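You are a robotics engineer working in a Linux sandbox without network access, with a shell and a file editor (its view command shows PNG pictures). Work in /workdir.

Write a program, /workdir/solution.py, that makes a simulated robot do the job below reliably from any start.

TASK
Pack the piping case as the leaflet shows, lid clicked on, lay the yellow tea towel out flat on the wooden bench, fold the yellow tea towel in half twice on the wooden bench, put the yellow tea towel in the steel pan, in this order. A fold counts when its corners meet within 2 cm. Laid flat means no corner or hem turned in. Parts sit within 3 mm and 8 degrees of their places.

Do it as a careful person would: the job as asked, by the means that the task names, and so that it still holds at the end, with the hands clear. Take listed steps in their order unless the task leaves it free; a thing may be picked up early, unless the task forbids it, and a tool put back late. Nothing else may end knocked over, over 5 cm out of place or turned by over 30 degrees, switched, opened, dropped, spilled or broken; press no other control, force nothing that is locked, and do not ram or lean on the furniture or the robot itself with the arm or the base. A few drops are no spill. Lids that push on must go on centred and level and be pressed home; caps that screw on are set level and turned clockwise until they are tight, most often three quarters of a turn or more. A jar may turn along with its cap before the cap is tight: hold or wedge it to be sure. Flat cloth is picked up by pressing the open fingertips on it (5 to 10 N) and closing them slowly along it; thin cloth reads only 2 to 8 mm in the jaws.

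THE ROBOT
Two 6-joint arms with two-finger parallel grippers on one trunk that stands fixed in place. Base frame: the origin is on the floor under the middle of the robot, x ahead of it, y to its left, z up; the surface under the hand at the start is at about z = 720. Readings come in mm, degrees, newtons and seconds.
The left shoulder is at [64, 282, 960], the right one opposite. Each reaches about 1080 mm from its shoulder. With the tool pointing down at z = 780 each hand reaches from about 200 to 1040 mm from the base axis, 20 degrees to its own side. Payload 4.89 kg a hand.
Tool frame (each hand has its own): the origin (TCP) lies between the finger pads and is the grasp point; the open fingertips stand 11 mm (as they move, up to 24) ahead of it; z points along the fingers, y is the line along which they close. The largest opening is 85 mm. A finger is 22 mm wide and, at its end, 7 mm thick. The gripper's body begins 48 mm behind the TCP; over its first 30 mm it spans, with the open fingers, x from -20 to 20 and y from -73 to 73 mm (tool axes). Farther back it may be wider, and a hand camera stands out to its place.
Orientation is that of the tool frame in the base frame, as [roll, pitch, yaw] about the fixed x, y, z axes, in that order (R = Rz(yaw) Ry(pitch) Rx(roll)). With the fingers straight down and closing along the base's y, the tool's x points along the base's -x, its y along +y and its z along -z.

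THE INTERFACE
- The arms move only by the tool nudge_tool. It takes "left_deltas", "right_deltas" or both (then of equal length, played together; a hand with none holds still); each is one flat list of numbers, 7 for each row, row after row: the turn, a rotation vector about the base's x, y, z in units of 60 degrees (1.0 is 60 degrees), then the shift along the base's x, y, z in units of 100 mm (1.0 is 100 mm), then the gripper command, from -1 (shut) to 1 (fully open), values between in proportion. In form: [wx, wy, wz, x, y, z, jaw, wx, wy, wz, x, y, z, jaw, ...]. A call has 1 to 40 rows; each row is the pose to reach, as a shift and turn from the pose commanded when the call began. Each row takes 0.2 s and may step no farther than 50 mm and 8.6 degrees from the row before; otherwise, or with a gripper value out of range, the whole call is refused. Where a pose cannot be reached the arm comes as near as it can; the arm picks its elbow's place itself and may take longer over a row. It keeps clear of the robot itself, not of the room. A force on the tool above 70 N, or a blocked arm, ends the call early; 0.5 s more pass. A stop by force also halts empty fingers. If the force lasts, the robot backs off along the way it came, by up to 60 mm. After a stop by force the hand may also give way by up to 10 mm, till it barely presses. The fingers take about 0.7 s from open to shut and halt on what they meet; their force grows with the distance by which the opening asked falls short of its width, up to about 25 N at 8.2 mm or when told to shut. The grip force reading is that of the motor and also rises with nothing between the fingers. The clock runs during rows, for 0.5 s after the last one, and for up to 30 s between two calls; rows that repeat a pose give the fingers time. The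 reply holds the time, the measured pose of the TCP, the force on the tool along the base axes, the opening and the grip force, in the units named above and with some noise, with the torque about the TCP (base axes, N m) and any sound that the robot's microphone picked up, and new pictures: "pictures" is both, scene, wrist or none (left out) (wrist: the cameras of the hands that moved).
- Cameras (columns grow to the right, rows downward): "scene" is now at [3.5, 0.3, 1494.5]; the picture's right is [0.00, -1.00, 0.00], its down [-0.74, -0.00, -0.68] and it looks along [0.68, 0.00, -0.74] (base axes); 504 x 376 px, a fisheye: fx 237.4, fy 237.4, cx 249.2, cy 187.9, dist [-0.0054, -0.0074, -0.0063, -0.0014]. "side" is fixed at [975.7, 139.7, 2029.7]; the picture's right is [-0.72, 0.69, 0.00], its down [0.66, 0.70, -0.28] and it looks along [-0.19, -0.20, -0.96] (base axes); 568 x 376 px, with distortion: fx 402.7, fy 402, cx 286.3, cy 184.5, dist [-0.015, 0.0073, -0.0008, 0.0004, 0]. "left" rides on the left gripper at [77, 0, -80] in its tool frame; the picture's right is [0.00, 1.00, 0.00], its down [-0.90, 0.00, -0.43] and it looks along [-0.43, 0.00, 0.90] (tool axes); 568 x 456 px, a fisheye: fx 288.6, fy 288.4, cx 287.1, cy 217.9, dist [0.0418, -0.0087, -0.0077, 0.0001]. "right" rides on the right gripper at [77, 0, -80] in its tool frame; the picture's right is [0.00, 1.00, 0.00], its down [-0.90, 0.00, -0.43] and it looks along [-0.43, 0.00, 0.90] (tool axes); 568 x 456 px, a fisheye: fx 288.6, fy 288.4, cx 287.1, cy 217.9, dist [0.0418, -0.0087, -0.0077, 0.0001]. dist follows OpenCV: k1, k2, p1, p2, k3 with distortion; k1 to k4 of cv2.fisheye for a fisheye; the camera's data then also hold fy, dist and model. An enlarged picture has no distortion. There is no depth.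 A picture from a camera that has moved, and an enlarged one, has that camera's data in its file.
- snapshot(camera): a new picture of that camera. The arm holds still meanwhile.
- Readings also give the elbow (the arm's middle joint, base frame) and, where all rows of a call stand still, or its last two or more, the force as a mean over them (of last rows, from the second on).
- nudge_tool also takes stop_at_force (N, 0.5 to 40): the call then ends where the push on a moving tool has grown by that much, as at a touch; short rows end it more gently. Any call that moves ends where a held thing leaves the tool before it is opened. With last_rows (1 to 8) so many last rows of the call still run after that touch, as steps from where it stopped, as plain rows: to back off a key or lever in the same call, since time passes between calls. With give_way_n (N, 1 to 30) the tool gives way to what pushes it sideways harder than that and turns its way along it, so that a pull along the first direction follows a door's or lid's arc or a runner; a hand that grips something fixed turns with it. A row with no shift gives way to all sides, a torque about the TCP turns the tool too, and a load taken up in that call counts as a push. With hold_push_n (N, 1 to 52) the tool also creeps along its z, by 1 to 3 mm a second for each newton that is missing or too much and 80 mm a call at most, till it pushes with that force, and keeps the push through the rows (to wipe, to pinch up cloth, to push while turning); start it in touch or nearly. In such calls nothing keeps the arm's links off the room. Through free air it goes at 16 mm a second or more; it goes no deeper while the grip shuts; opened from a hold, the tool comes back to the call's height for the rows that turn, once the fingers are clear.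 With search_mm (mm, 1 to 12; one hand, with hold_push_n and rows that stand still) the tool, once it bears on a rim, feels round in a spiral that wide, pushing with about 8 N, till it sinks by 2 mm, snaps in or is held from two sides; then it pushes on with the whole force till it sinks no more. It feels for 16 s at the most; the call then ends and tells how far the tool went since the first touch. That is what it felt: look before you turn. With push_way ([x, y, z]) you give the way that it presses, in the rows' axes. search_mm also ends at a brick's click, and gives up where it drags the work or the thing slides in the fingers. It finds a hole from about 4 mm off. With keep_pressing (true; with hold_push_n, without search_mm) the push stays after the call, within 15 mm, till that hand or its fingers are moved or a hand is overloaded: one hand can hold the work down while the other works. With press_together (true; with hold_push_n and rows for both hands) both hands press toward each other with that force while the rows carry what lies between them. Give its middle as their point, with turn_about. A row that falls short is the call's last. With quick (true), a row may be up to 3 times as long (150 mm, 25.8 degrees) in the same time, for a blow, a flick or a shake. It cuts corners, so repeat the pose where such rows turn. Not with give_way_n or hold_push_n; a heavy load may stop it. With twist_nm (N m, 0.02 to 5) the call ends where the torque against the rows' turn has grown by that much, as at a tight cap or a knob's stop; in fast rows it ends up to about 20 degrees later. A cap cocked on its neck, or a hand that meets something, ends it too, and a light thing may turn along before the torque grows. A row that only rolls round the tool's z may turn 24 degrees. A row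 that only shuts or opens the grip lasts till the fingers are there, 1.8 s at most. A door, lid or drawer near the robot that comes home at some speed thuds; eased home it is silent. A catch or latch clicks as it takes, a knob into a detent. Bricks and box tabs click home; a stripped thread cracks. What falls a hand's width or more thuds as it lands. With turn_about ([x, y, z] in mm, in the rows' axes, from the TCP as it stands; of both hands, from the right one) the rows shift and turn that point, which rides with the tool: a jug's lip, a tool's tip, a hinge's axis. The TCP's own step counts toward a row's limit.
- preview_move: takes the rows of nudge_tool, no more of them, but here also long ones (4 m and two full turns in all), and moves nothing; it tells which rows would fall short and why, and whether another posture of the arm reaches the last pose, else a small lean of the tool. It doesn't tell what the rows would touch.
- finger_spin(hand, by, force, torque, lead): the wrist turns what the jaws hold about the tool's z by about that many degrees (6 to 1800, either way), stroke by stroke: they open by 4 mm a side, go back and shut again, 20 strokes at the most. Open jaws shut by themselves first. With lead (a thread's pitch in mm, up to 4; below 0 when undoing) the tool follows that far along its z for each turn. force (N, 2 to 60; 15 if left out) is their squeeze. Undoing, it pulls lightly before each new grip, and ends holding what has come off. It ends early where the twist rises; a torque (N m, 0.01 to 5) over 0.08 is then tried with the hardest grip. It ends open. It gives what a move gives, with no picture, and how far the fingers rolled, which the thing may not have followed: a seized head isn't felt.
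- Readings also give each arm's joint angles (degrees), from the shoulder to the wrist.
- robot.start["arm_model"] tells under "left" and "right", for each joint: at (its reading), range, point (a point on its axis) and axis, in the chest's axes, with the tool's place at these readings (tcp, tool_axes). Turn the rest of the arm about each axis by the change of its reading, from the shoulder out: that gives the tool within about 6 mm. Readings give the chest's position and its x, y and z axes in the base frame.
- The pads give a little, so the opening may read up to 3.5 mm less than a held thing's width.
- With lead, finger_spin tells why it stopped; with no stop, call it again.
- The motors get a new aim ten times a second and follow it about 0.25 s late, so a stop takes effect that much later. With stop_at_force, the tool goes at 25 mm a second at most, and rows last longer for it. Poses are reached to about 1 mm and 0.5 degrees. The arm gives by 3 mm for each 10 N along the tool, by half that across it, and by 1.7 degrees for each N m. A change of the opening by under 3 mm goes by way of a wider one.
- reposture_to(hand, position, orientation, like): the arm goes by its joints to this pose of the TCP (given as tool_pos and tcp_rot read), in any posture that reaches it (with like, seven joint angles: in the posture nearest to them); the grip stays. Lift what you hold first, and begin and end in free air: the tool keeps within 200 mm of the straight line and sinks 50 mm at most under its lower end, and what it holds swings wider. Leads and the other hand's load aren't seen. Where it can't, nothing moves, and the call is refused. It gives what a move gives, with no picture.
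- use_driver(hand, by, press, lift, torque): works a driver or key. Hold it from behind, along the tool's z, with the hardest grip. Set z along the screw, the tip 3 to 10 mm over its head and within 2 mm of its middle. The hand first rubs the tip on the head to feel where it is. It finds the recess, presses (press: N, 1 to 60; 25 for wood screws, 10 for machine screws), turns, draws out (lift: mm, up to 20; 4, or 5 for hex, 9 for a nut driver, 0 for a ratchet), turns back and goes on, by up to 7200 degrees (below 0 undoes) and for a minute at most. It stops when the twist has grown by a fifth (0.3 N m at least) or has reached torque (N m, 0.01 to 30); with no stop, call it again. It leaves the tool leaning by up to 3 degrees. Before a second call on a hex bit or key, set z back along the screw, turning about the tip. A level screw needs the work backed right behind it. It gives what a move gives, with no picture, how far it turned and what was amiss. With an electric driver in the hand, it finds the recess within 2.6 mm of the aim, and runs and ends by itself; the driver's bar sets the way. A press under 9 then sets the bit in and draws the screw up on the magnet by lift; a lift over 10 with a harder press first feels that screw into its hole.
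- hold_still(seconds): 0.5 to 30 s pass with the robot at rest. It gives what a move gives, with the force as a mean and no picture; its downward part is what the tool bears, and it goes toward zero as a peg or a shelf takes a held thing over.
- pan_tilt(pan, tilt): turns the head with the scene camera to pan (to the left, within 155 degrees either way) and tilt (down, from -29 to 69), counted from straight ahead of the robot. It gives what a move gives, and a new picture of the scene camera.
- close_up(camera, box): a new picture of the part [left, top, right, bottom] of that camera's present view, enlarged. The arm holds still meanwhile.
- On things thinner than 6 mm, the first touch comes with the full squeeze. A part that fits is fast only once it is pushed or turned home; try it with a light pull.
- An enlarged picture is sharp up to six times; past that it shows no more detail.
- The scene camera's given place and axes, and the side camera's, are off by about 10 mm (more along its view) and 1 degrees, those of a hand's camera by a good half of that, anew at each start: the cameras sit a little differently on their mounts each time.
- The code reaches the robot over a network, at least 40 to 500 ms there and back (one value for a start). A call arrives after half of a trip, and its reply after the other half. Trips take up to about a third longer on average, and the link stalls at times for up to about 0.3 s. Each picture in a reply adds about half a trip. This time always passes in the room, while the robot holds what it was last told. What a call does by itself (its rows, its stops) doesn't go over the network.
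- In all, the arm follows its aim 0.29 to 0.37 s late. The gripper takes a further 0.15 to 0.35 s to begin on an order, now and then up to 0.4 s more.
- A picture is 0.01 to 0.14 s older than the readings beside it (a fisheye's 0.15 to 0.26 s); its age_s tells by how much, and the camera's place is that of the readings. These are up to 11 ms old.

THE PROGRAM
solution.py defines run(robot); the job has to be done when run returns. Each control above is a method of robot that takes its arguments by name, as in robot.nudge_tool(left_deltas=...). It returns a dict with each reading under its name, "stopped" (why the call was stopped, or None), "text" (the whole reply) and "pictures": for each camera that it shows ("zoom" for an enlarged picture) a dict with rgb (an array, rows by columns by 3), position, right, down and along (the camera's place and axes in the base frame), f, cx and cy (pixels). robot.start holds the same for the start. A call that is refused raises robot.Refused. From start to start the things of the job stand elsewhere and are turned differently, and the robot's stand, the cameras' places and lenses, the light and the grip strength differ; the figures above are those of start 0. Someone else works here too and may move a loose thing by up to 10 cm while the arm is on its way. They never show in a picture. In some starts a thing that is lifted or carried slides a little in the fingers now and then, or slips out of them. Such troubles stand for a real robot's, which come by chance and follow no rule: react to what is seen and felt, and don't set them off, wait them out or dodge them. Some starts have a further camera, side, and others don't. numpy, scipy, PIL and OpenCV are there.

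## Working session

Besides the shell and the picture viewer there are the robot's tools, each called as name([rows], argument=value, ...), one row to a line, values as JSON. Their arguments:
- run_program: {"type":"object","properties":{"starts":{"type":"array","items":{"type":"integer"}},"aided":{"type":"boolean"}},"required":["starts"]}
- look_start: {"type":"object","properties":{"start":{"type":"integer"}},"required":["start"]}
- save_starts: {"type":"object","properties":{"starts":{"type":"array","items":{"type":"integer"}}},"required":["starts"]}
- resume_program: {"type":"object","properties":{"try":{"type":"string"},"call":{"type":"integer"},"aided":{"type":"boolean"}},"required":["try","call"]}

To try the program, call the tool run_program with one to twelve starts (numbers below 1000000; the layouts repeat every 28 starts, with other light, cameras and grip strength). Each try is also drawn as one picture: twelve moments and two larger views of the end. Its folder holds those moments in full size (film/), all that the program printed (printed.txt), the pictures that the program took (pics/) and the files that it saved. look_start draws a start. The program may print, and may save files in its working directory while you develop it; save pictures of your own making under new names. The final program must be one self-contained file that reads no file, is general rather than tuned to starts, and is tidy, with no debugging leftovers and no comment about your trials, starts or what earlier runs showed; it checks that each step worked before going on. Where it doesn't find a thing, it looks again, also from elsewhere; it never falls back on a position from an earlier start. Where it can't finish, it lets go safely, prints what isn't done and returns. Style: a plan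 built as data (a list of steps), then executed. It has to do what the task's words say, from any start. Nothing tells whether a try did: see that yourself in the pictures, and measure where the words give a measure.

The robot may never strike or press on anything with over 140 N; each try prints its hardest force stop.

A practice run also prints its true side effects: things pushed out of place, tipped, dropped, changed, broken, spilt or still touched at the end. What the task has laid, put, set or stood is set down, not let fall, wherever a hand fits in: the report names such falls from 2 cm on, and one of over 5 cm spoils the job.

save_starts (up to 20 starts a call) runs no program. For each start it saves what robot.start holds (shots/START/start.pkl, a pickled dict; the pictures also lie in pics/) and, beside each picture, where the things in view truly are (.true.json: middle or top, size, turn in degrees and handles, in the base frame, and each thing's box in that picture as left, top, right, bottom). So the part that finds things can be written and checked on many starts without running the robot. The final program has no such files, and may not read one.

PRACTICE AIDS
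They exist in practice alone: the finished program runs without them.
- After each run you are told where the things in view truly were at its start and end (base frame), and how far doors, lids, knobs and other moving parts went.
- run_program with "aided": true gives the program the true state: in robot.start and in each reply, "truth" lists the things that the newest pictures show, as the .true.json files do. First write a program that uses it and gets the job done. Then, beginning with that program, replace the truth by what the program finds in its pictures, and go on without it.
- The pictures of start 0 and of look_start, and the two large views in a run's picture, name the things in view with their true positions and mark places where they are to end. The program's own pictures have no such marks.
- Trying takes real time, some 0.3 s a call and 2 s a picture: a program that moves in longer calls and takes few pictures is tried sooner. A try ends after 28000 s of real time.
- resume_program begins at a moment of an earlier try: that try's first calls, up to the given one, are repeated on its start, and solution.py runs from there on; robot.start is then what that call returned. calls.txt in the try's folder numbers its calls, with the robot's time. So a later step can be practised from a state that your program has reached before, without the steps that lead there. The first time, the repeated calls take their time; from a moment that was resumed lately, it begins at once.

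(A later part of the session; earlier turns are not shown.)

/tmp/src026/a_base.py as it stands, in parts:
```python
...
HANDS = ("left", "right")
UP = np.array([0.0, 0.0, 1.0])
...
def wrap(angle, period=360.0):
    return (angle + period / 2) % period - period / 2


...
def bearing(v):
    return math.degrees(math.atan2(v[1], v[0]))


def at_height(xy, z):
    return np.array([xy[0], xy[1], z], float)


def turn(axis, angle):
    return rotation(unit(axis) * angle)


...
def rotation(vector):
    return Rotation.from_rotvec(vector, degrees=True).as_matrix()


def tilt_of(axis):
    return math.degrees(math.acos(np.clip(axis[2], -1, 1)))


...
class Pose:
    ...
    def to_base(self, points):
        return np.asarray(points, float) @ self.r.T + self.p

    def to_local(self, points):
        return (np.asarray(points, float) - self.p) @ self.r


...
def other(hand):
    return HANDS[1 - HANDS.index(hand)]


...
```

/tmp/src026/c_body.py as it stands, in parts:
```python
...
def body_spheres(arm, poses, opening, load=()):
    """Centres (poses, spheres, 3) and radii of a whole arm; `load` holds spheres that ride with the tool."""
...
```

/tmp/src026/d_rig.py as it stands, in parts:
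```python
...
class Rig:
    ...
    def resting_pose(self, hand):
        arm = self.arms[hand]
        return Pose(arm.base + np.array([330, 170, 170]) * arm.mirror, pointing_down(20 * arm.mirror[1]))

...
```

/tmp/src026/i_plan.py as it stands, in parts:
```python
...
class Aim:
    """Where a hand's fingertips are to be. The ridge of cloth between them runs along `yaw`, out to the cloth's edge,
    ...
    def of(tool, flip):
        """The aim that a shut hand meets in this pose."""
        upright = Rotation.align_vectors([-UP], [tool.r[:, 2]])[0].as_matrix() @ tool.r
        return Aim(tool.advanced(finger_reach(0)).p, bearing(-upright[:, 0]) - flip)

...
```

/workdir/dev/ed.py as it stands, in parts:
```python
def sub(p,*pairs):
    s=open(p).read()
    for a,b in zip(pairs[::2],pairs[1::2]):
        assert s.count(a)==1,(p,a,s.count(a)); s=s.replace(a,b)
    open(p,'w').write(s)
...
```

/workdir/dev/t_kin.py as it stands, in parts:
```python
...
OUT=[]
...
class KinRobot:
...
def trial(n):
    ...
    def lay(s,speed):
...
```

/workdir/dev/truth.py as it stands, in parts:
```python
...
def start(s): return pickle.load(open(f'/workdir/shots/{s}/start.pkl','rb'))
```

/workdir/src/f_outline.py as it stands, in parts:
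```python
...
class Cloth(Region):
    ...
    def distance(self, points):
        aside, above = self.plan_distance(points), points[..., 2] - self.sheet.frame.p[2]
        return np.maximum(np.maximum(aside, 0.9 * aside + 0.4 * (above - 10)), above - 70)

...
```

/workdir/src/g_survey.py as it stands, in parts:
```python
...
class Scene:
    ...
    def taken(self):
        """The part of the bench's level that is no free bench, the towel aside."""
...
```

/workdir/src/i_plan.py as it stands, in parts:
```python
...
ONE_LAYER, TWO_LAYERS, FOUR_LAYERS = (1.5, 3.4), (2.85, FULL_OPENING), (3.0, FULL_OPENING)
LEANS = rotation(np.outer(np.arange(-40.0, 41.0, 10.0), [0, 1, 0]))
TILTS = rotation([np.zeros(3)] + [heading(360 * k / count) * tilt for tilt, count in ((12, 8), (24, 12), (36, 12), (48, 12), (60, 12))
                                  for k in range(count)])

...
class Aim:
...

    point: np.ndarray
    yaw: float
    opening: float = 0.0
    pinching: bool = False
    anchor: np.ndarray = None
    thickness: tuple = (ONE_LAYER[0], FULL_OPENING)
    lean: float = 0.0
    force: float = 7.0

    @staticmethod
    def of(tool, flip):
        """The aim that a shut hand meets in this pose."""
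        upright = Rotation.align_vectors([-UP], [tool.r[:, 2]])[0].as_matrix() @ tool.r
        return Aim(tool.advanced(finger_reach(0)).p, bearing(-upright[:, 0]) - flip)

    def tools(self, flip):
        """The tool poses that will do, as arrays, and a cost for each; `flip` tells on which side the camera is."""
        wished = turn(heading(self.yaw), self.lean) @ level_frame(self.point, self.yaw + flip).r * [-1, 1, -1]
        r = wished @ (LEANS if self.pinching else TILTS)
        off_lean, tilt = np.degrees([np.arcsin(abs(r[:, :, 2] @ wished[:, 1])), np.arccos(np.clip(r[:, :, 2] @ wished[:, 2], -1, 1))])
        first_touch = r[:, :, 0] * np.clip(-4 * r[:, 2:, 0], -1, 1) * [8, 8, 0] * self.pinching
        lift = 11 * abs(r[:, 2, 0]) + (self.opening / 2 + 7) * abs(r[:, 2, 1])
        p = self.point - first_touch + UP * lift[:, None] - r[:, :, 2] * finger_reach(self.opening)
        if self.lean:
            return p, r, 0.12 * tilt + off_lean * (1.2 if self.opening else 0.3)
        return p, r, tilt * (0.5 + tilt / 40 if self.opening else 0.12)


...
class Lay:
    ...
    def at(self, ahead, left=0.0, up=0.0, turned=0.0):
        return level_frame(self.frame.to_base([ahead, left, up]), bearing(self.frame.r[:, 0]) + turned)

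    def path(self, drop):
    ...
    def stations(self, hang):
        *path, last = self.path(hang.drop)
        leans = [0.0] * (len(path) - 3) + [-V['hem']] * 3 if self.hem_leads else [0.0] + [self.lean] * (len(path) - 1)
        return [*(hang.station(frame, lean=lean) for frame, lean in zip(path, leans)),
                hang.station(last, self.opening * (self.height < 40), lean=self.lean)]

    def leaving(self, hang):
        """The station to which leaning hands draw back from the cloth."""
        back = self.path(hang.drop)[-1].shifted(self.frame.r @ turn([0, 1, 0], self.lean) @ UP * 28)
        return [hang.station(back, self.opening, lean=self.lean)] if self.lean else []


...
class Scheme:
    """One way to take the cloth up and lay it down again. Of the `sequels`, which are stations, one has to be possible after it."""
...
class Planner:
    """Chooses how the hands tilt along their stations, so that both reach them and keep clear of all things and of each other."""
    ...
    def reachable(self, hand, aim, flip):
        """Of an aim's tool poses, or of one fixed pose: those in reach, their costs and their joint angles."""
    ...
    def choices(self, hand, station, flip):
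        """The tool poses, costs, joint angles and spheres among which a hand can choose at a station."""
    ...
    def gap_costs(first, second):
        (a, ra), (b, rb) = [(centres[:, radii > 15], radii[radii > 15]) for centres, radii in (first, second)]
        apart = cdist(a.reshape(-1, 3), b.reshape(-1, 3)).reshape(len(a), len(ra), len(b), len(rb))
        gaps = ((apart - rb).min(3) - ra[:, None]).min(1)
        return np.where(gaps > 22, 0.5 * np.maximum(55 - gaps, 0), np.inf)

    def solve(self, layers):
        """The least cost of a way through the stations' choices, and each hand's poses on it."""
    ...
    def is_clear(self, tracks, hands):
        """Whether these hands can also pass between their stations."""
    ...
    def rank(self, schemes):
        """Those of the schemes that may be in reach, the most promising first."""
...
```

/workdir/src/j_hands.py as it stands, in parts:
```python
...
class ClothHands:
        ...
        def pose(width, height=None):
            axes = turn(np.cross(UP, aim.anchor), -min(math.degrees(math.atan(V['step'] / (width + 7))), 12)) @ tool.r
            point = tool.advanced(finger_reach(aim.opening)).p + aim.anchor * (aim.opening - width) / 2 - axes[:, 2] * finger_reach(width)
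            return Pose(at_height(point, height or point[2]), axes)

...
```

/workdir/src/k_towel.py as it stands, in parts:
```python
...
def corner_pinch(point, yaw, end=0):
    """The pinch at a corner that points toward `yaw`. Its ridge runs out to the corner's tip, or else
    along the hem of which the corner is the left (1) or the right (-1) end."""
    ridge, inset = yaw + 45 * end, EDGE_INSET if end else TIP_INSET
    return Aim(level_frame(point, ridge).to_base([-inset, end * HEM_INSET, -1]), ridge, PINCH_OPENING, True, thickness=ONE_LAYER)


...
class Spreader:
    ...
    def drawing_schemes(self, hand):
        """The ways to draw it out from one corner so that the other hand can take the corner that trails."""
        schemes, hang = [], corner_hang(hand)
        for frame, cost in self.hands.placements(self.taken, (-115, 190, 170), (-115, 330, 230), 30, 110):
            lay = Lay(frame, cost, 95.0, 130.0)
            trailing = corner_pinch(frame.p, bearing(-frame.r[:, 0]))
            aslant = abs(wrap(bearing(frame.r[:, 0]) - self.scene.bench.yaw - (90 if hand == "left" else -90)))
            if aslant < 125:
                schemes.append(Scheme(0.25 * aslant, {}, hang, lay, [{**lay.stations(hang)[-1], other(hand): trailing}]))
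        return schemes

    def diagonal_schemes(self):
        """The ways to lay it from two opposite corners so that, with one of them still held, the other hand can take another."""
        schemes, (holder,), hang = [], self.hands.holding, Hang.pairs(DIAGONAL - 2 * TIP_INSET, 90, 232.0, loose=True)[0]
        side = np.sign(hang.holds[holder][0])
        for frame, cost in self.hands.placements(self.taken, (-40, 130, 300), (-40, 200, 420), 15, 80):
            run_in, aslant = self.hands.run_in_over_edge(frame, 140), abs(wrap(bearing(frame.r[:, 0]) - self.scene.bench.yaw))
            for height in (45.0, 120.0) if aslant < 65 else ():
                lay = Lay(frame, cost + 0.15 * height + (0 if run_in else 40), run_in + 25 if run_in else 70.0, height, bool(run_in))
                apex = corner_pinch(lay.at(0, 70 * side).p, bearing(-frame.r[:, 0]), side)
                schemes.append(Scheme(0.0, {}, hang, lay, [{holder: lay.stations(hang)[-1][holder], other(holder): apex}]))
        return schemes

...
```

```bash
cd /workdir; python - <<'E'
exec(open('/workdir/dev/ed.py').read())
P='/workdir/src/i_plan.py'
sub(P,'''LEANS = rotation(np.outer(np.arange(-40.0, 41.0, 10.0), [0, 1, 0]))
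''','''LEANS = rotation(np.outer(np.arange(-40.0, 41.0, 10.0), [0, 1, 0]))
SKEWED_LEANS = np.vstack([turn(UP, skew) @ LEANS for skew in (0, -20, 20, -40, 40)])
''',
'''    force: float = 7.0
''','''    force: float = 7.0
    may_skew: bool = False
''',
'''        r = wished @ (LEANS if self.pinching else TILTS)
''','''        r = wished @ (SKEWED_LEANS if self.may_skew else LEANS if self.pinching else TILTS)
''',
'''        return p, r, tilt * (0.5 + tilt / 40 if self.opening else 0.12)''','''        skew = np.degrees(np.arccos(np.clip(r[:, :, 1] @ wished[:, 1], -1, 1)))
        return p, r, tilt * (0.5 + tilt / 40 if self.opening else 0.12) + 3.5 * skew * self.may_skew''')
P='/workdir/src/k_towel.py'
sub(P,"PINCH_OPENING, True, thickness=ONE_LAYER)","PINCH_OPENING, True,\n               thickness=ONE_LAYER, may_skew=True)",
"(-115, 190, 170), (-115, 330, 230), 30, 110)","(-85, 190, 170), (-115, 330, 230), 30, 70)",
'''                apex = corner_pinch(lay.at(0, 70 * side).p, bearing(-frame.r[:, 0]), side)
                schemes.append(Scheme(0.0, {}, hang, lay, [{holder: lay.stations(hang)[-1][holder], other(holder): apex}]))
''','''                for end, surcharge in ((side, 0.0), (-side, 250.0)):
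                    apex = corner_pinch(lay.at(0, 70 * end).p, bearing(-frame.r[:, 0]), side)
                    schemes.append(Scheme(surcharge, {}, hang, lay, [{holder: lay.stations(hang)[-1][holder], other(holder): apex}]))
''')
E
export OMP_NUM_THREADS=1; (python dev/t_kin.py 22 -v | cut -c1-230 | grep -v "PEEK\|VARY\|PINCH\|FLAT\|SMOOTH" | head -24 > /tmp/k22.txt &  python dev/t_kin.py 26 -v | cut -c1-230 | grep -v "PEEK\|VARY\|PINCH\|FLAT\|SMOOTH" | head -24; wait; echo; cat /tmp/k22.txt)
```

```text
== lay_flat
HEMS [([662, -569], -23, 5.6), ([698, -446], 29, 0.2), ([575, -413], 80, 7.4)]
CORNERS [([698, -446], 29, 0.2), ([575, -413], 80, 7.4), ([662, -569], -23, 5.6)]
  plan 38 20 6 [244, 243, 108, 249] 1
SCHEME 108 {'right': ([666, -464, 721], 29)} [110. 248.] -90  130.0 0 {'r': [0, 0, 0, 0, 0, 0, 0, 0, 0, 0, 0, 0, 0, 0, 0]}
ENDS [([-2, 0], 0.3)]
  plan 408 191 24 [473] 1
SCHEME 473 {'left': ([383, -277, 721], 90)} [142. 120.] 45  120.0 441 {'r': [0, 0, 0, 0, 0, 0, 0, 0, 0, 0, 0, 0], 'l': [30, 36, 36, 36, 48, 48, 36, 24, 12, 12, 12, 12]}
  span 446 expected 441
NEXT right [([-1, -70], 0.2, 244, np.float64(6.0)), ([-1, 69], 0.2, 347, np.float64(6.0))]
  plan 27 27 12 [600, 636] 1
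SCHEME 600 {'left': ([481, -379, 721], -172)} [430.  24.] -180  7.0 252 {'r': [0, 0, 0, 0, 0, 0, 0, 0, 0, 12, 24, 45, 45, 45, 12], 'l': [40, 48, 48, 48, 48, 60, 60, 60, 48, 48, 48, 55, 55, 50, 48]}
  span 270 expected 252
== fold_once
  plan 506 53 47 [] 3
26 Unreachable('the hands have no way to take the towel') in fold_once cpu13 move109 gap17 clear10 costs ['108', '473', '600'] []

== lay_flat
HEMS [([662, -546], 37, 0.3)]
CORNERS [([662, -546], 37, 0.3)]
  plan 22 20 19 [] 0
TROUBLE Unreachable('no corner of the towel is within reach')
HEMS [([662, -546], 37, 0.3)]
CORNERS [([662, -546], 37, 0.3)]
  plan 22 20 19 [] 0
TROUBLE Unreachable('no corner of the towel is within reach')
HEMS [([662, -546], 37, 0.3)]
CORNERS [([662, -546], 37, 0.3)]
  plan 22 20 19 [] 0
TROUBLE Unreachable('no corner of the towel is within reach')
HEMS [([662, -546], 37, 0.3)]
CORNERS [([662, -546], 37, 0.3)]
  plan 22 20 19 [] 0
TROUBLE Unreachable('no corner of the towel is within reach')
HEMS [([662, -546], 37, 0.3)]
CORNERS [([662, -546], 37, 0.3)]
  plan 22 20 19 [] 0
TROUBLE Unreachable('no corner of the towel is within reach')
HEMS [([662, -546], 37, 0.3)]
CORNERS [([662, -546], 37, 0.3)]
  plan 22 20 19 [] 0
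```

```bash
cd /workdir; cat > dev/why.py <<'E'
"""python dev/why.py N [-L]: why the first failing Planner.choose of the kin test fails"""
import sys
N=int(sys.argv[1]); sys.argv=[a for a in sys.argv if not a.isdigit()]
exec(open('/workdir/dev/t_kin.py').read())
from collections import Counter
class Stop(BaseException): pass
oc=Planner.choose
def explain(self,stations,flips):
    opts={}
    for hand in HANDS:
        opts[hand]=[]; why=[]
        for flip in [flips.get(hand,0)] if hand in flips or hand not in stations[0] else (0,180):
            ch=[self.choices(hand,s,flip) for s in stations]
            bad=[k for k,c in enumerate(ch) if not c]
            if not bad: opts[hand].append(ch)
            else: why.append(f"{bad[0]-len(stations) if bad[0]>3 else bad[0]}{'room' if len(self.reachable(hand,stations[bad[0]].get(hand) or self.rig.resting_pose(hand),flip)[0]) else 'reach'}")
        if not opts[hand]: return f'{hand} {why}'
    out=[]
    for l,r in itertools.product(*opts.values()):
        g=[k for k,(a,b) in enumerate(zip(l,r)) if not np.isfinite(self.gap_costs(a[3],b[3]).min())]
        if g: out.append(f'gap{g[0]}'); continue
        c,t=self.solve(list(zip(l,r))); out.append('roll' if t is None else 'ok' if self.is_clear(t,stations[0]) else 'between')
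    return ' '.join(out)
def choose(self,schemes,middle,holding):
    s=oc(self,schemes,middle,holding)
    if s is None:
        R=self.rank(schemes); print(len(schemes),len(R),'\n'.join(l[:200] for l in OUT if l.startswith('SCHEME')))
        for scheme in R[::max(1,len(R)//14)]:
            poses={h:self.rig.pose(h) for h in holding}; st={**{h:Aim.of(poses[h],f) for h,f in holding.items()},**scheme.pinches}
            lifting=[{**poses,**scheme.pinches}]+scheme.hang.lifting(st,middle,scheme.lay.path(scheme.hang.drop)[0]); B=SC[0].bench
            print(np.round(B.pose.to_local(scheme.lay.frame.p)[:2]+[347,0]),round(wrap(bearing(scheme.lay.frame.r[:,0])-B.yaw)),scheme.lay.height,'seq',[explain(self,[q],{}) for q in scheme.sequels],'main',explain(self,lifting+scheme.lay.stations(scheme.hang)+scheme.lay.leaving(scheme.hang),holding))
        raise Stop()
    return s
Planner.choose=choose; SC=[]; om=mkscene
def mkscene(n):
    r=om(n); SC.append(r[2]); return r
try: print(trial(N))
except Stop: pass
E
export OMP_NUM_THREADS=1; python dev/why.py 22 | cut -c1-200; python dev/why.py 26 | cut -c1-200
```

```text
22 20 
[110. 400.] -90 130.0 seq ["left ['0room', '0room']"] main ok roll
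[110. 352.] -90 130.0 seq ["left ['0room', '0room']"] main ok roll
[118. 112.] -90 130.0 seq ["left ['0room', '0room']"] main ok roll
[118. 104.] -90 130.0 seq ["left ['0room', '0room']"] main ok roll
[142. 112.] -90 130.0 seq ["left ['0room', '0room']"] main ok roll
[142. 104.] -90 130.0 seq ["left ['0room', '0room']"] main ok roll
[166. 120.] -60 130.0 seq ["left ['0room', '0room']"] main ok roll
[134. 112.] -60 130.0 seq ["left ['0room', '0room']"] main ok roll
[134. 104.] -60 130.0 seq ["left ['0room', '0room']"] main ok roll
[134. 112.] -30 130.0 seq ["left ['0room', '0room']"] main ok ok
[222. 112.] -90 130.0 seq ["left ['0room', '0room']"] main ok roll
[214. 104.] -90 130.0 seq ["left ['0room', '0room']"] main ok roll
[206. 112.] -30 130.0 seq ["left ['0room', '0room']"] main right ['-2room', '-3room']
[118. 112.] 0 130.0 seq ["left ['0room', '0room']"] main right ['-1room', '-1room']
[206. 112.] -120 130.0 seq ["left ['0room', '0room']"] main ok roll
[166. 112.] 0 130.0 seq ["left ['0room', '0room']"] main right ['-3room', '-3room']
[230. 112.] -120 130.0 seq ["left ['0room', '0room']"] main ok roll
[206.  96.] -120 130.0 seq ["left ['0room', '0room']"] main ok roll
[230. 112.] -30 130.0 seq ["left ['0room', '0room']"] main right ['-3room', '-3room']
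[214. 112.] -180 130.0 seq ["left ['0room', '0room']"] main roll ok
506 53 SCHEME 108 {'right': ([666, -464, 721], 29)} [110. 248.] -90  130.0 0 {'r': [0, 0, 0, 0, 0, 0, 0, 0, 0, 0, 0, 0, 0, 0, 0]}
SCHEME 473 {'left': ([383, -277, 721], 90)} [142. 120.] 45  120.0 441 {'r': [0, 0, 0, 0, 0, 0, 0, 0, 0, 0, 0, 0], 'l': [30, 36, 36, 36, 48, 48, 36, 24, 12, 12, 12, 12]}
SCHEME 600 {'left': ([481, -379, 721], -172)} [430.  24.] -180  7.0 252 {'r': [0, 0, 0, 0, 0, 0, 0, 0, 0, 12, 24, 45, 45, 45, 12], 'l': [40, 48, 48, 48, 48, 60, 60, 60, 48, 48, 48, 55, 55, 50, 48]}
[198. -32.] 75 6.0 seq ["left ['0room', '0room']", 'ok ok ok ok'] main left ['-9room', '-9room']
[214. -32.] 75 6.0 seq ["left ['0room', '0room']", 'ok ok ok ok'] main left ['-9room', '-9room']
[246.  40.] -180 6.0 seq ["left ['0room', '0room']", "left ['0room', '0room']"] main left ['-4room', '-4room']
[70. 40.] 0 6.0 seq ["left ['0room', '0room']", "left ['0reach', '0reach']"] main ok ok ok ok
[286.  40.] -180 6.0 seq ["left ['0reach', '0reach']", "left ['0room', '0room']"] main left ['-3room', '-3room']
[278. -24.] 165 6.0 seq ["left ['0reach', '0reach']", "left ['0room', '0room']"] main left ['-3room', '-3room']
[246.  40.] 165 6.0 seq ["left ['0room', '0room']", "left ['0room', '0room']"] main ok ok
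[230. -32.] 105 6.0 seq ["left ['0room', '0room']", "left ['0room', '0room']"] main left ['-10room', '-10room']
[ 198. -128.] 75 6.0 seq ["left ['0reach', '0reach']", 'ok ok ok ok'] main left ['-10room', '-10room']
[142.  40.] 0 6.0 seq ["left ['0room', '0room']", "left ['0reach', '0reach']"] main ok ok ok ok
[294. -32.] 150 6.0 seq ["left ['0reach', '0reach']", "left ['0room', '0room']"] main ok ok ok ok
[342. -40.] 165 6.0 seq ["left ['0reach', '0reach']", "left ['0room', '0room']"] main ok ok ok ok
[ 214. -144.] 75 6.0 seq ["left ['0reach', '0reach']", 'ok ok ok ok'] main left ['-10room', '-10room']
[350. -32.] 150 6.0 seq ["left ['0reach', '0reach']", "left ['0room', '0room']"] main ok ok ok ok
[350. -56.] 150 6.0 seq ["left ['0reach', '0reach']", "left ['0room', '0room']"] main ok ok ok ok
[286. 176.] -105 6.0 seq ['ok ok ok ok', 'gap0 gap0 gap0 gap0'] main left ['-5room', '-5room']
[278. 112.] -135 6.0 seq ['ok ok ok ok', "left ['0reach', '0reach']"] main left ['-7room', '-6room']
[182. 176.] -90 6.0 seq ['ok ok ok ok', "left ['0room', '0room']"] main left ['-7room', '-7room']
```

```bash
cd /workdir; cat > /tmp/reach2.py <<'E'
import sys
sys.argv=['x']
exec(open('/workdir/dev/t_kin.py').read())
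for n in (22,):
    rb,rig,sc,T=mkscene(n); pl=Planner(rig); tk=sc.taken(); a=rig.arms['left']
    print(start(n)['arm_model']['left']['range'])
    vs=range(360,-60,-40); print('    '+''.join(f'{v:11d}' for v in vs))
    for z in (725,1000):
      for u in range(375,-81,-65):
        row=''
        for v in vs:
            p=at_height(sc.bench.pose.to_base([u-347.5,v,0]),z); best=(-999,'-',0,0)
            P,R,c,j=pl.reachable('left',Aim(p,-70),0)
            for k in range(len(P)):
                C,rad=body_spheres(a,[Pose(P[k],R[k])],0.)
                g=(rig.things['trunk'].distance(C)-rad-8*(rad>44)).min(); t=tilt_of(-R[k][:,2])
                best=max(best,(min(g,10)-t/100,'',t,j[k][0],g))
            row+=f"{best[4]:4.0f}/{best[2]:2.0f}/{best[3]:3.0f}" if best[0]>-999 else '          -'
        print(f'{u:4d}',row)
      print()
E
python /tmp/reach2.py; ls runs/026_start121/film | head -3
```

```text
[[-170.0, 170.0], [-95.0, 112.0], [0.0, 0.0], [2.0, 164.0], [-66.0, 273.0], [-170.0, 170.0], [-175.0, 175.0]]
            360        320        280        240        200        160        120         80         40          0        -40
 375   41/ 0/ 39  33/ 0/ 41  24/12/ 44  26/12/ 43  14/24/ 47  23/36/ 44  20/48/ 45          -          -          -          -
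 310   34/ 0/ 42  26/ 0/ 44  19/ 0/ 46  19/12/ 46  12/12/ 48  11/24/ 48  11/48/ 48   8/60/ 49          -          -          -
 245   18/ 0/ 45  11/ 0/ 47  13/12/ 47  14/12/ 47  16/24/ 47  10/24/ 49  12/36/ 48  12/48/ 47 -15/60/ 54          -          -
 180   10/12/ 47  11/12/ 47  13/24/ 48  15/24/ 47  22/36/ 45  15/36/ 47  16/48/ 46   8/60/ 49   3/60/ 51          -          -
 115   19/24/ 45  11/24/ 48  11/36/ 47  12/36/ 47  15/48/ 47  12/48/ 48  14/60/ 47   7/60/ 49 -17/60/ 54 -25/60/ 56          -
  50   16/36/ 46  11/36/ 47  15/48/ 46  23/60/ 45  14/60/ 47   6/60/ 49  -1/60/ 51  -8/60/ 52 -14/60/ 54 -45/60/ 60          -
 -15   10/48/ 48  14/48/ 47  14/60/ 46   4/60/ 48  -5/60/ 51 -12/60/ 53 -21/60/ 54 -28/60/ 56 -34/60/ 57 -64/48/ 65 -67/60/ 65
 -80   18/60/ 45   7/60/ 48  -4/60/ 51 -14/60/ 53 -23/60/ 55 -31/60/ 56 -38/60/ 58 -47/60/ 60 -54/60/ 61 -61/60/ 63 -72/60/ 69

 375   32/12/ 42  33/12/ 42  11/24/ 47  20/24/ 45  34/36/ 42  32/48/ 43  22/48/ 45          -          -          -          -
 310   31/ 0/ 42  19/12/ 45  22/12/ 44  20/24/ 45  13/24/ 47  10/36/ 47  11/60/ 47   5/60/ 49          -          -          -
 245   19/ 0/ 45  11/ 0/ 47  11/12/ 47  20/24/ 45  11/24/ 47  14/36/ 46  17/48/ 46  14/48/ 47 -20/60/ 54          -          -
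 180   13/12/ 47  13/12/ 47  16/24/ 46  13/24/ 47  17/36/ 45  14/48/ 47  25/60/ 44   2/60/ 49  -4/60/ 51 -44/60/ 59          -
 115   11/12/ 55  12/24/ 57  14/36/ 47  12/36/ 47  19/48/ 46  17/60/ 45   9/60/ 47   4/60/ 49 -20/60/ 54 -28/60/ 56          -
  50   30/12/ 60  12/12/ 58  11/24/ 59  11/48/ 47  11/60/ 47   5/60/ 49  -2/60/ 51 -12/60/ 52 -19/60/ 54 -40/60/ 60 -75/60/ 68
 -15   22/ 0/ 62  18/12/ 66  17/24/ 69  14/36/ 65  -3/60/ 51 -13/60/ 53 -21/60/ 54 -22/60/ 56 -32/60/ 57 -57/60/ 64 -54/60/ 65
 -80   35/ 0/ 67  14/12/ 71  15/12/ 69  13/24/ 70  -2/36/ 72 -24/60/ 56 -36/60/ 58 -47/60/ 60 -46/60/ 61 -49/60/ 63 -83/60/ 69

00_0s.png
01_45s.png
02_75s.png
```

```bash
cd /workdir; python - <<'E'
import cv2,glob,numpy as np
f=sorted(glob.glob('runs/026_start121/film/*'))
ims=[cv2.imread(f[k]) for k in (3,7)]; print([i.shape for i in ims],f[:2])
cv2.imwrite('view/a.png',np.hstack(ims))
E
grep -rn "preview" exp/*.py | head -5
```

```text
[(400, 640, 3), (400, 640, 3)] ['runs/026_start121/film/00_0s.png', 'runs/026_start121/film/01_45s.png']
exp/e1.py:5:    r=robot.preview_move(right_deltas=[0,0,0,3,0,0,1, 0,0,0,7,0,0,1]); print({k:v for k,v in r.items()})
exp/rec.py:21:            if name!='preview_move': s.n+=1
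```

View /workdir/view/a.png

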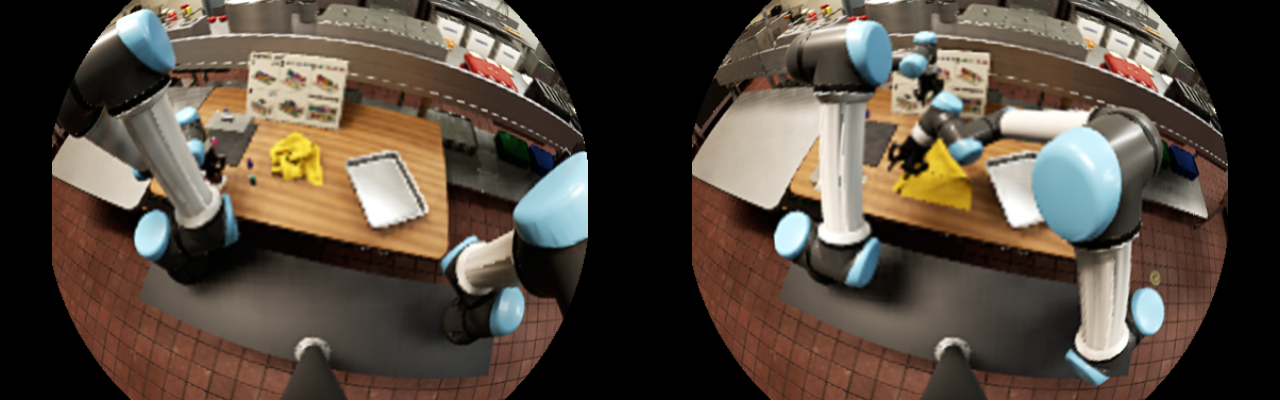

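```bash
cd /workdir; wc -l src/*.py; cat src/d_rig.py
```

```text
   130 src/a_base.py
    71 src/b_kin.py
   115 src/c_body.py
   251 src/d_rig.py
   154 src/e_cam.py
   149 src/f_fit.py
   148 src/f_outline.py
   436 src/g_survey.py
   506 src/h_case.py
   311 src/i_plan.py
   255 src/j_hands.py
   350 src/k_towel.py
    54 src/z_plan.py
  2930 total
# ---------------------------------------------------------------- moving the robot

class Dropped(Failed):
    """What a hand held has left it."""


class Blocked(Failed):
    """A move is not possible, or did not get to its end."""


class OutOfReach(Blocked):
    """A move has ended short of a pose that the arm cannot take."""


@dataclass
class Outcome:
    touched: bool
    sounds: str


class Rig:
    """The robot's controls, with a record of where its arms are and what they have to keep clear of."""

    ARM_GAP, LINK_MARGIN = 14.0, 8.0

    def __init__(self, robot):
        self.robot = robot
        self.reading = robot.start
        self.arms = {hand: Arm(hand, robot.start) for hand in HANDS}
        self.opening = {hand: self.width(hand) if self.width(hand) > 8 else 0.0 for hand in HANDS}
        self.mounts = {camera: np.zeros(6) for camera in HANDS + ("scene",)}
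        self.floor = 720.0
        chest = np.array(robot.start["chest position"])
        self.things = {"trunk": Box(Pose(chest + [-40, 0, 0], np.eye(3)), np.array([200.0, 200.0, 1300.0]))}

    # ---- readings

    def pose(self, hand):
        axes = Rotation.from_euler("xyz", self.reading[hand + "_tcp_rot"], degrees=True).as_matrix()
        return Pose(np.array(self.reading[hand + "_tool_pos"], float), axes)

    def fingertips(self, hand):
        return self.pose(hand).advanced(finger_reach(self.width(hand))).p

    def width(self, hand):
        return float(self.reading[hand + "_gripper_width"])

    def squeeze(self, hand):
        return float(self.reading[hand + "_finger_force"])

    def spread(self, hand):
        """How far apart the fingers are, or are about to be."""
        return max(self.opening[hand], self.width(hand))

    def force(self, hand):
        return np.array(self.reading.get(hand + "_mean force", self.reading[hand + "_ft_force"]), float)

    def picture(self, camera):
        return self.robot.snapshot(camera=camera)["pictures"][camera]

    def look(self, camera):
        """A new picture, with the robot's own parts marked as hidden."""
        return self.view_of(camera, self.picture(camera))

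    def close_up(self, camera, box, masked=True):
        reply = self.robot.close_up(camera=camera, box=[int(round(v)) for v in box])
        return self.view_of(camera, reply["pictures"]["zoom"], masked)

    def view_of(self, camera, picture, masked=True):
        view = View(camera, picture, self.mounts[camera])
        for hand in HANDS:
            centres, radii = body_spheres(self.arms[hand], [self.pose(hand)], self.width(hand))
            view.hide(centres[0], radii)
        if masked and camera in HANDS:
            view.hide_gripper(self.pose(camera), self.width(camera), 1.5 if self.mounts[camera].any() else 8.0)
        return view

    # ---- what is in the way

    def clearance(self, hand, poses, opening=None, load=(), ignore=()):
        """For each pose, the least gap between the arm and the room."""
        opening = self.spread(hand) if opening is None else opening
        centres, radii = body_spheres(self.arms[hand], poses, opening, load)
        gaps = centres[..., 2] - self.floor
        if "bench" in ignore:
            gaps = np.where(radii > 7, gaps, np.inf)
        for name, box in self.things.items():
            if name not in ignore:
                gaps = np.minimum(gaps, box.distance(centres))
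        return (gaps - radii - self.LINK_MARGIN * (radii > 44)).min(1)

    def arm_gap(self, tracks):
        """For each row of the hands' tracks, the gap between the arms; a hand without a track stands still."""
        return gap_between(*(body_spheres(self.arms[hand], tracks.get(hand, [self.pose(hand)]), self.spread(hand))
                             for hand in HANDS))

    # ---- moves

    def play(self, rows, **options):
        """Sends rows of (pose, opening) for one hand or both, in as many calls as it takes."""
        origin = {hand: self.pose(hand) for hand in rows}
        count, done, sounds = len(next(iter(rows.values()))), 0, ""
        while done < count:
            first, done = done, done + 1
            while done < min(count, first + 40) and all(
                    np.linalg.norm(turn_between(origin[hand].r, rows[hand][done][0].r)) < 160 for hand in rows):
                done += 1
            deltas = {}
            for hand, track in rows.items():
                numbers = []
                for pose, opening in track[first:done]:
                    numbers += [*turn_between(origin[hand].r, pose.r) / 60, *(pose.p - origin[hand].p) / 100,
                                np.clip(2 * opening / FULL_OPENING - 1, -1, 1)]
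                    self.opening[hand] = opening
                deltas[hand + "_deltas"] = [float(v) for v in numbers]
                origin[hand] = pose
            reply = self.reading = self.robot.nudge_tool(pictures="none", **deltas, **options)
            sounds += str(reply.get("heard", ""))
            stopped = reply["stopped"] or ""
            if "held thing" in stopped:
                raise Dropped(stopped)
            if "as much as was asked" in stopped or (stopped and "search_mm" in options):
                return Outcome(True, sounds)
            if stopped:
                raise Blocked(stopped)
            if "out of reach" in reply["text"]:
                raise OutOfReach("a pose was out of reach")
        return Outcome(False, sounds)

    def move(self, tracks, speed=45.0, opening=None, settle=0, **options):
        """Follows waypoints, as many for each hand, at up to `speed` mm a row, easing in and out."""
        tracks = {hand: [self.pose(hand)] + list(track) for hand, track in tracks.items()}
        legs = np.max([[max(dist(a.p, b.p) / speed, np.linalg.norm(turn_between(a.r, b.r)) / 7.5, 1e-6)
                        for a, b in zip(track, track[1:])] for track in tracks.values()], 0)
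        marks = np.concatenate([[0], np.cumsum(legs)])
        easing = [0.4, 0.75] if speed > 12 and marks[-1] > 1.5 else []
        steps = easing + [1.0] * max(math.ceil(marks[-1] - 2 * sum(easing)), 0 if easing else 1) + easing[::-1]
        places = np.interp(np.cumsum(steps) / sum(steps) * marks[-1], marks, np.arange(len(marks)))
        rows = {}
        for hand, track in tracks.items():
            jaw = self.opening[hand] if opening is None else opening
            legs = np.minimum(places.astype(int), len(track) - 2)
            rows[hand] = [(track[k].toward(track[k + 1], s - k), jaw) for k, s in zip(legs, places)]
            rows[hand] += rows[hand][-1:] * settle
        return self.play(rows, **options)

    def shift(self, hand, by, **how):
        return self.move({hand: [self.pose(hand).shifted(by)]}, **how)

    def rise(self, hands, level):
        """Lifts these hands to a level, as straight up as their arms allow."""
        goals = {hand: [self._raised(self.arms[hand], self.pose(hand), level) or self.pose(hand).advanced(-60)] for hand in hands}
        with contextlib.suppress(OutOfReach):
            self.move(goals, 22.0)

    def jaws(self, hands, opening, over=1, wait=0, **options):
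        """Opens or shuts the fingers evenly over some rows, in place."""
        return self.play({hand: [(self.pose(hand), self.opening[hand] + (opening - self.opening[hand]) * min(k / over, 1))
                                 for k in range(1, over + wait + 1)] for hand in hands}, **options)

    def route(self, hand, goal, start=None, beside=None, margin=12.0, **how):
        """A clear way to goal, as low and direct as will do, with the other hand at `beside`; None if there is none."""
        arm, start, beside = self.arms[hand], start or self.pose(hand), beside or self.pose(other(hand))
        ends = self.clearance(hand, [start, goal], **how)
        if not arm.fits([goal])[0] or ends[1] < 0 or self.arm_gap({hand: [goal], other(hand): [beside]})[0] < self.ARM_GAP:
            return None
        detours = [(0, 0), (90, 0), (60, 120), (200, 60)]
        for (apart, aside), level in itertools.product(detours, self.floor + np.array([0, 90, 130, 180, 250, 330, 420])):
            vias = []
            for end in (start, goal):
                away = (end.advanced(-150).p - beside.advanced(-150).p) * [1, 1, 0]
                detour = (unit(away) * apart + [0, aside * arm.mirror[1], 0]) * (np.linalg.norm(away) < 450)
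                vias.append(self._raised(arm, end.shifted(detour), level))
            if not all(vias):
                continue
            path = [start] + line(start, vias[0]) + arm.swing(*vias) + line(vias[1], goal)
            needed = np.minimum(margin, [min(ends[k] + 0.15 * dist(q.p, end.p) - 1 for k, end in enumerate((start, goal)))
                                         for q in path])
            if arm.follows(path) and (self.clearance(hand, path, **how) >= needed).all():
                gaps = self.arm_gap({hand: path, other(hand): [beside]})
                if gaps.min() > min(self.ARM_GAP, gaps[0] - 2):
                    return path[1:]
        return None

    @staticmethod
    def _raised(arm, pose, level):
        """The pose lifted to a level, and drawn in or out as far as the arm needs to reach it."""
        if pose.p[2] >= level:
            return pose
        inward = unit((arm.base - pose.p) * [1, 1, 0])
        options = [Pose(at_height(pose.p + inward * by, level), pose.r) for by in (0, 20, 45, 80, 130, 200, -40, -90)]
        fits = arm.fits(options)
        return options[int(np.argmax(fits))] if fits.any() else None

    def travel(self, hand, goal, speed=45.0, opening=None, settle=0, **how):
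        """Goes to goal by a clear way; the other arm, if it holds nothing, withdraws first."""
        if self.is_empty(other(hand)):
            self.park(other(hand))
        path = self.route(hand, goal, opening=max(self.spread(hand), opening or 0), **how)
        if path is None:
            raise Blocked(f"the {hand} hand has no clear way")
        self.move({hand: path}, speed, opening, settle)

    def travel_to_any(self, options, opening=None, margin=15.0, speed=45.0, **how):
        """Goes to the first of these (hand, pose) that can be reached, and tells which hand went; else None."""
        usable = np.zeros(len(options), bool)
        for hand in HANDS:
            own = [k for k, option in enumerate(options) if option[0] == hand]
            if own:
                poses = [options[k][1] for k in own]
                usable[own] = self.arms[hand].fits(poses) & (self.clearance(hand, poses, opening, **how) > margin)
                if not self.is_empty(other(hand)):
                    usable[own] &= self.arm_gap({hand: poses}) > 2 * self.ARM_GAP
        for k in np.flatnonzero(usable)[:8]:
            try:
                self.travel(*options[k], speed, opening, settle=1, **how)
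                return options[k][0]
            except Blocked:
                continue
        return None

    def look_at(self, target, distance, hands=HANDS, yaw=None, slant=0.0, aim=14.0):
        """A picture of the target from as near to this view as a hand can get; None if no hand can."""
        ranked = []
        for hand in hands:
            away = np.asarray(target) - self.arms[hand].base
            for tilt in slant + np.arange(0, 60 - slant, 8.0):
                for swing in (0, 25, -25, 50, -50, 80, -80, 115, -115, 180):
                    for farther in (1.0, 1.2, 1.5, 2.0):
                        pose = camera_pose(target, distance * farther, (bearing(away) if yaw is None else yaw) + swing, tilt, aim)
                        cost = tilt + 0.25 * abs(swing) + 30 * farther + np.linalg.norm(away) / 25
                        ranked.append((cost, hand, pose))
        hand = self.travel_to_any([option[1:] for option in sorted(ranked, key=lambda option: option[0])], FULL_OPENING)
        return hand and self.look(hand)

    def is_empty(self, hand):
        return self.opening[hand] > 5

    def resting_pose(self, hand):
        arm = self.arms[hand]
        return Pose(arm.base + np.array([330, 170, 170]) * arm.mirror, pointing_down(20 * arm.mirror[1]))

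    def is_parked(self, hand):
        return dist(self.pose(hand).p, self.resting_pose(hand).p) < 10

    def park(self, hand):
        if not self.is_parked(hand):
            path = self.route(hand, self.resting_pose(hand))
            if path is None:
                raise Blocked(f"the {hand} hand has no clear way back")
            self.move({hand: path})
```

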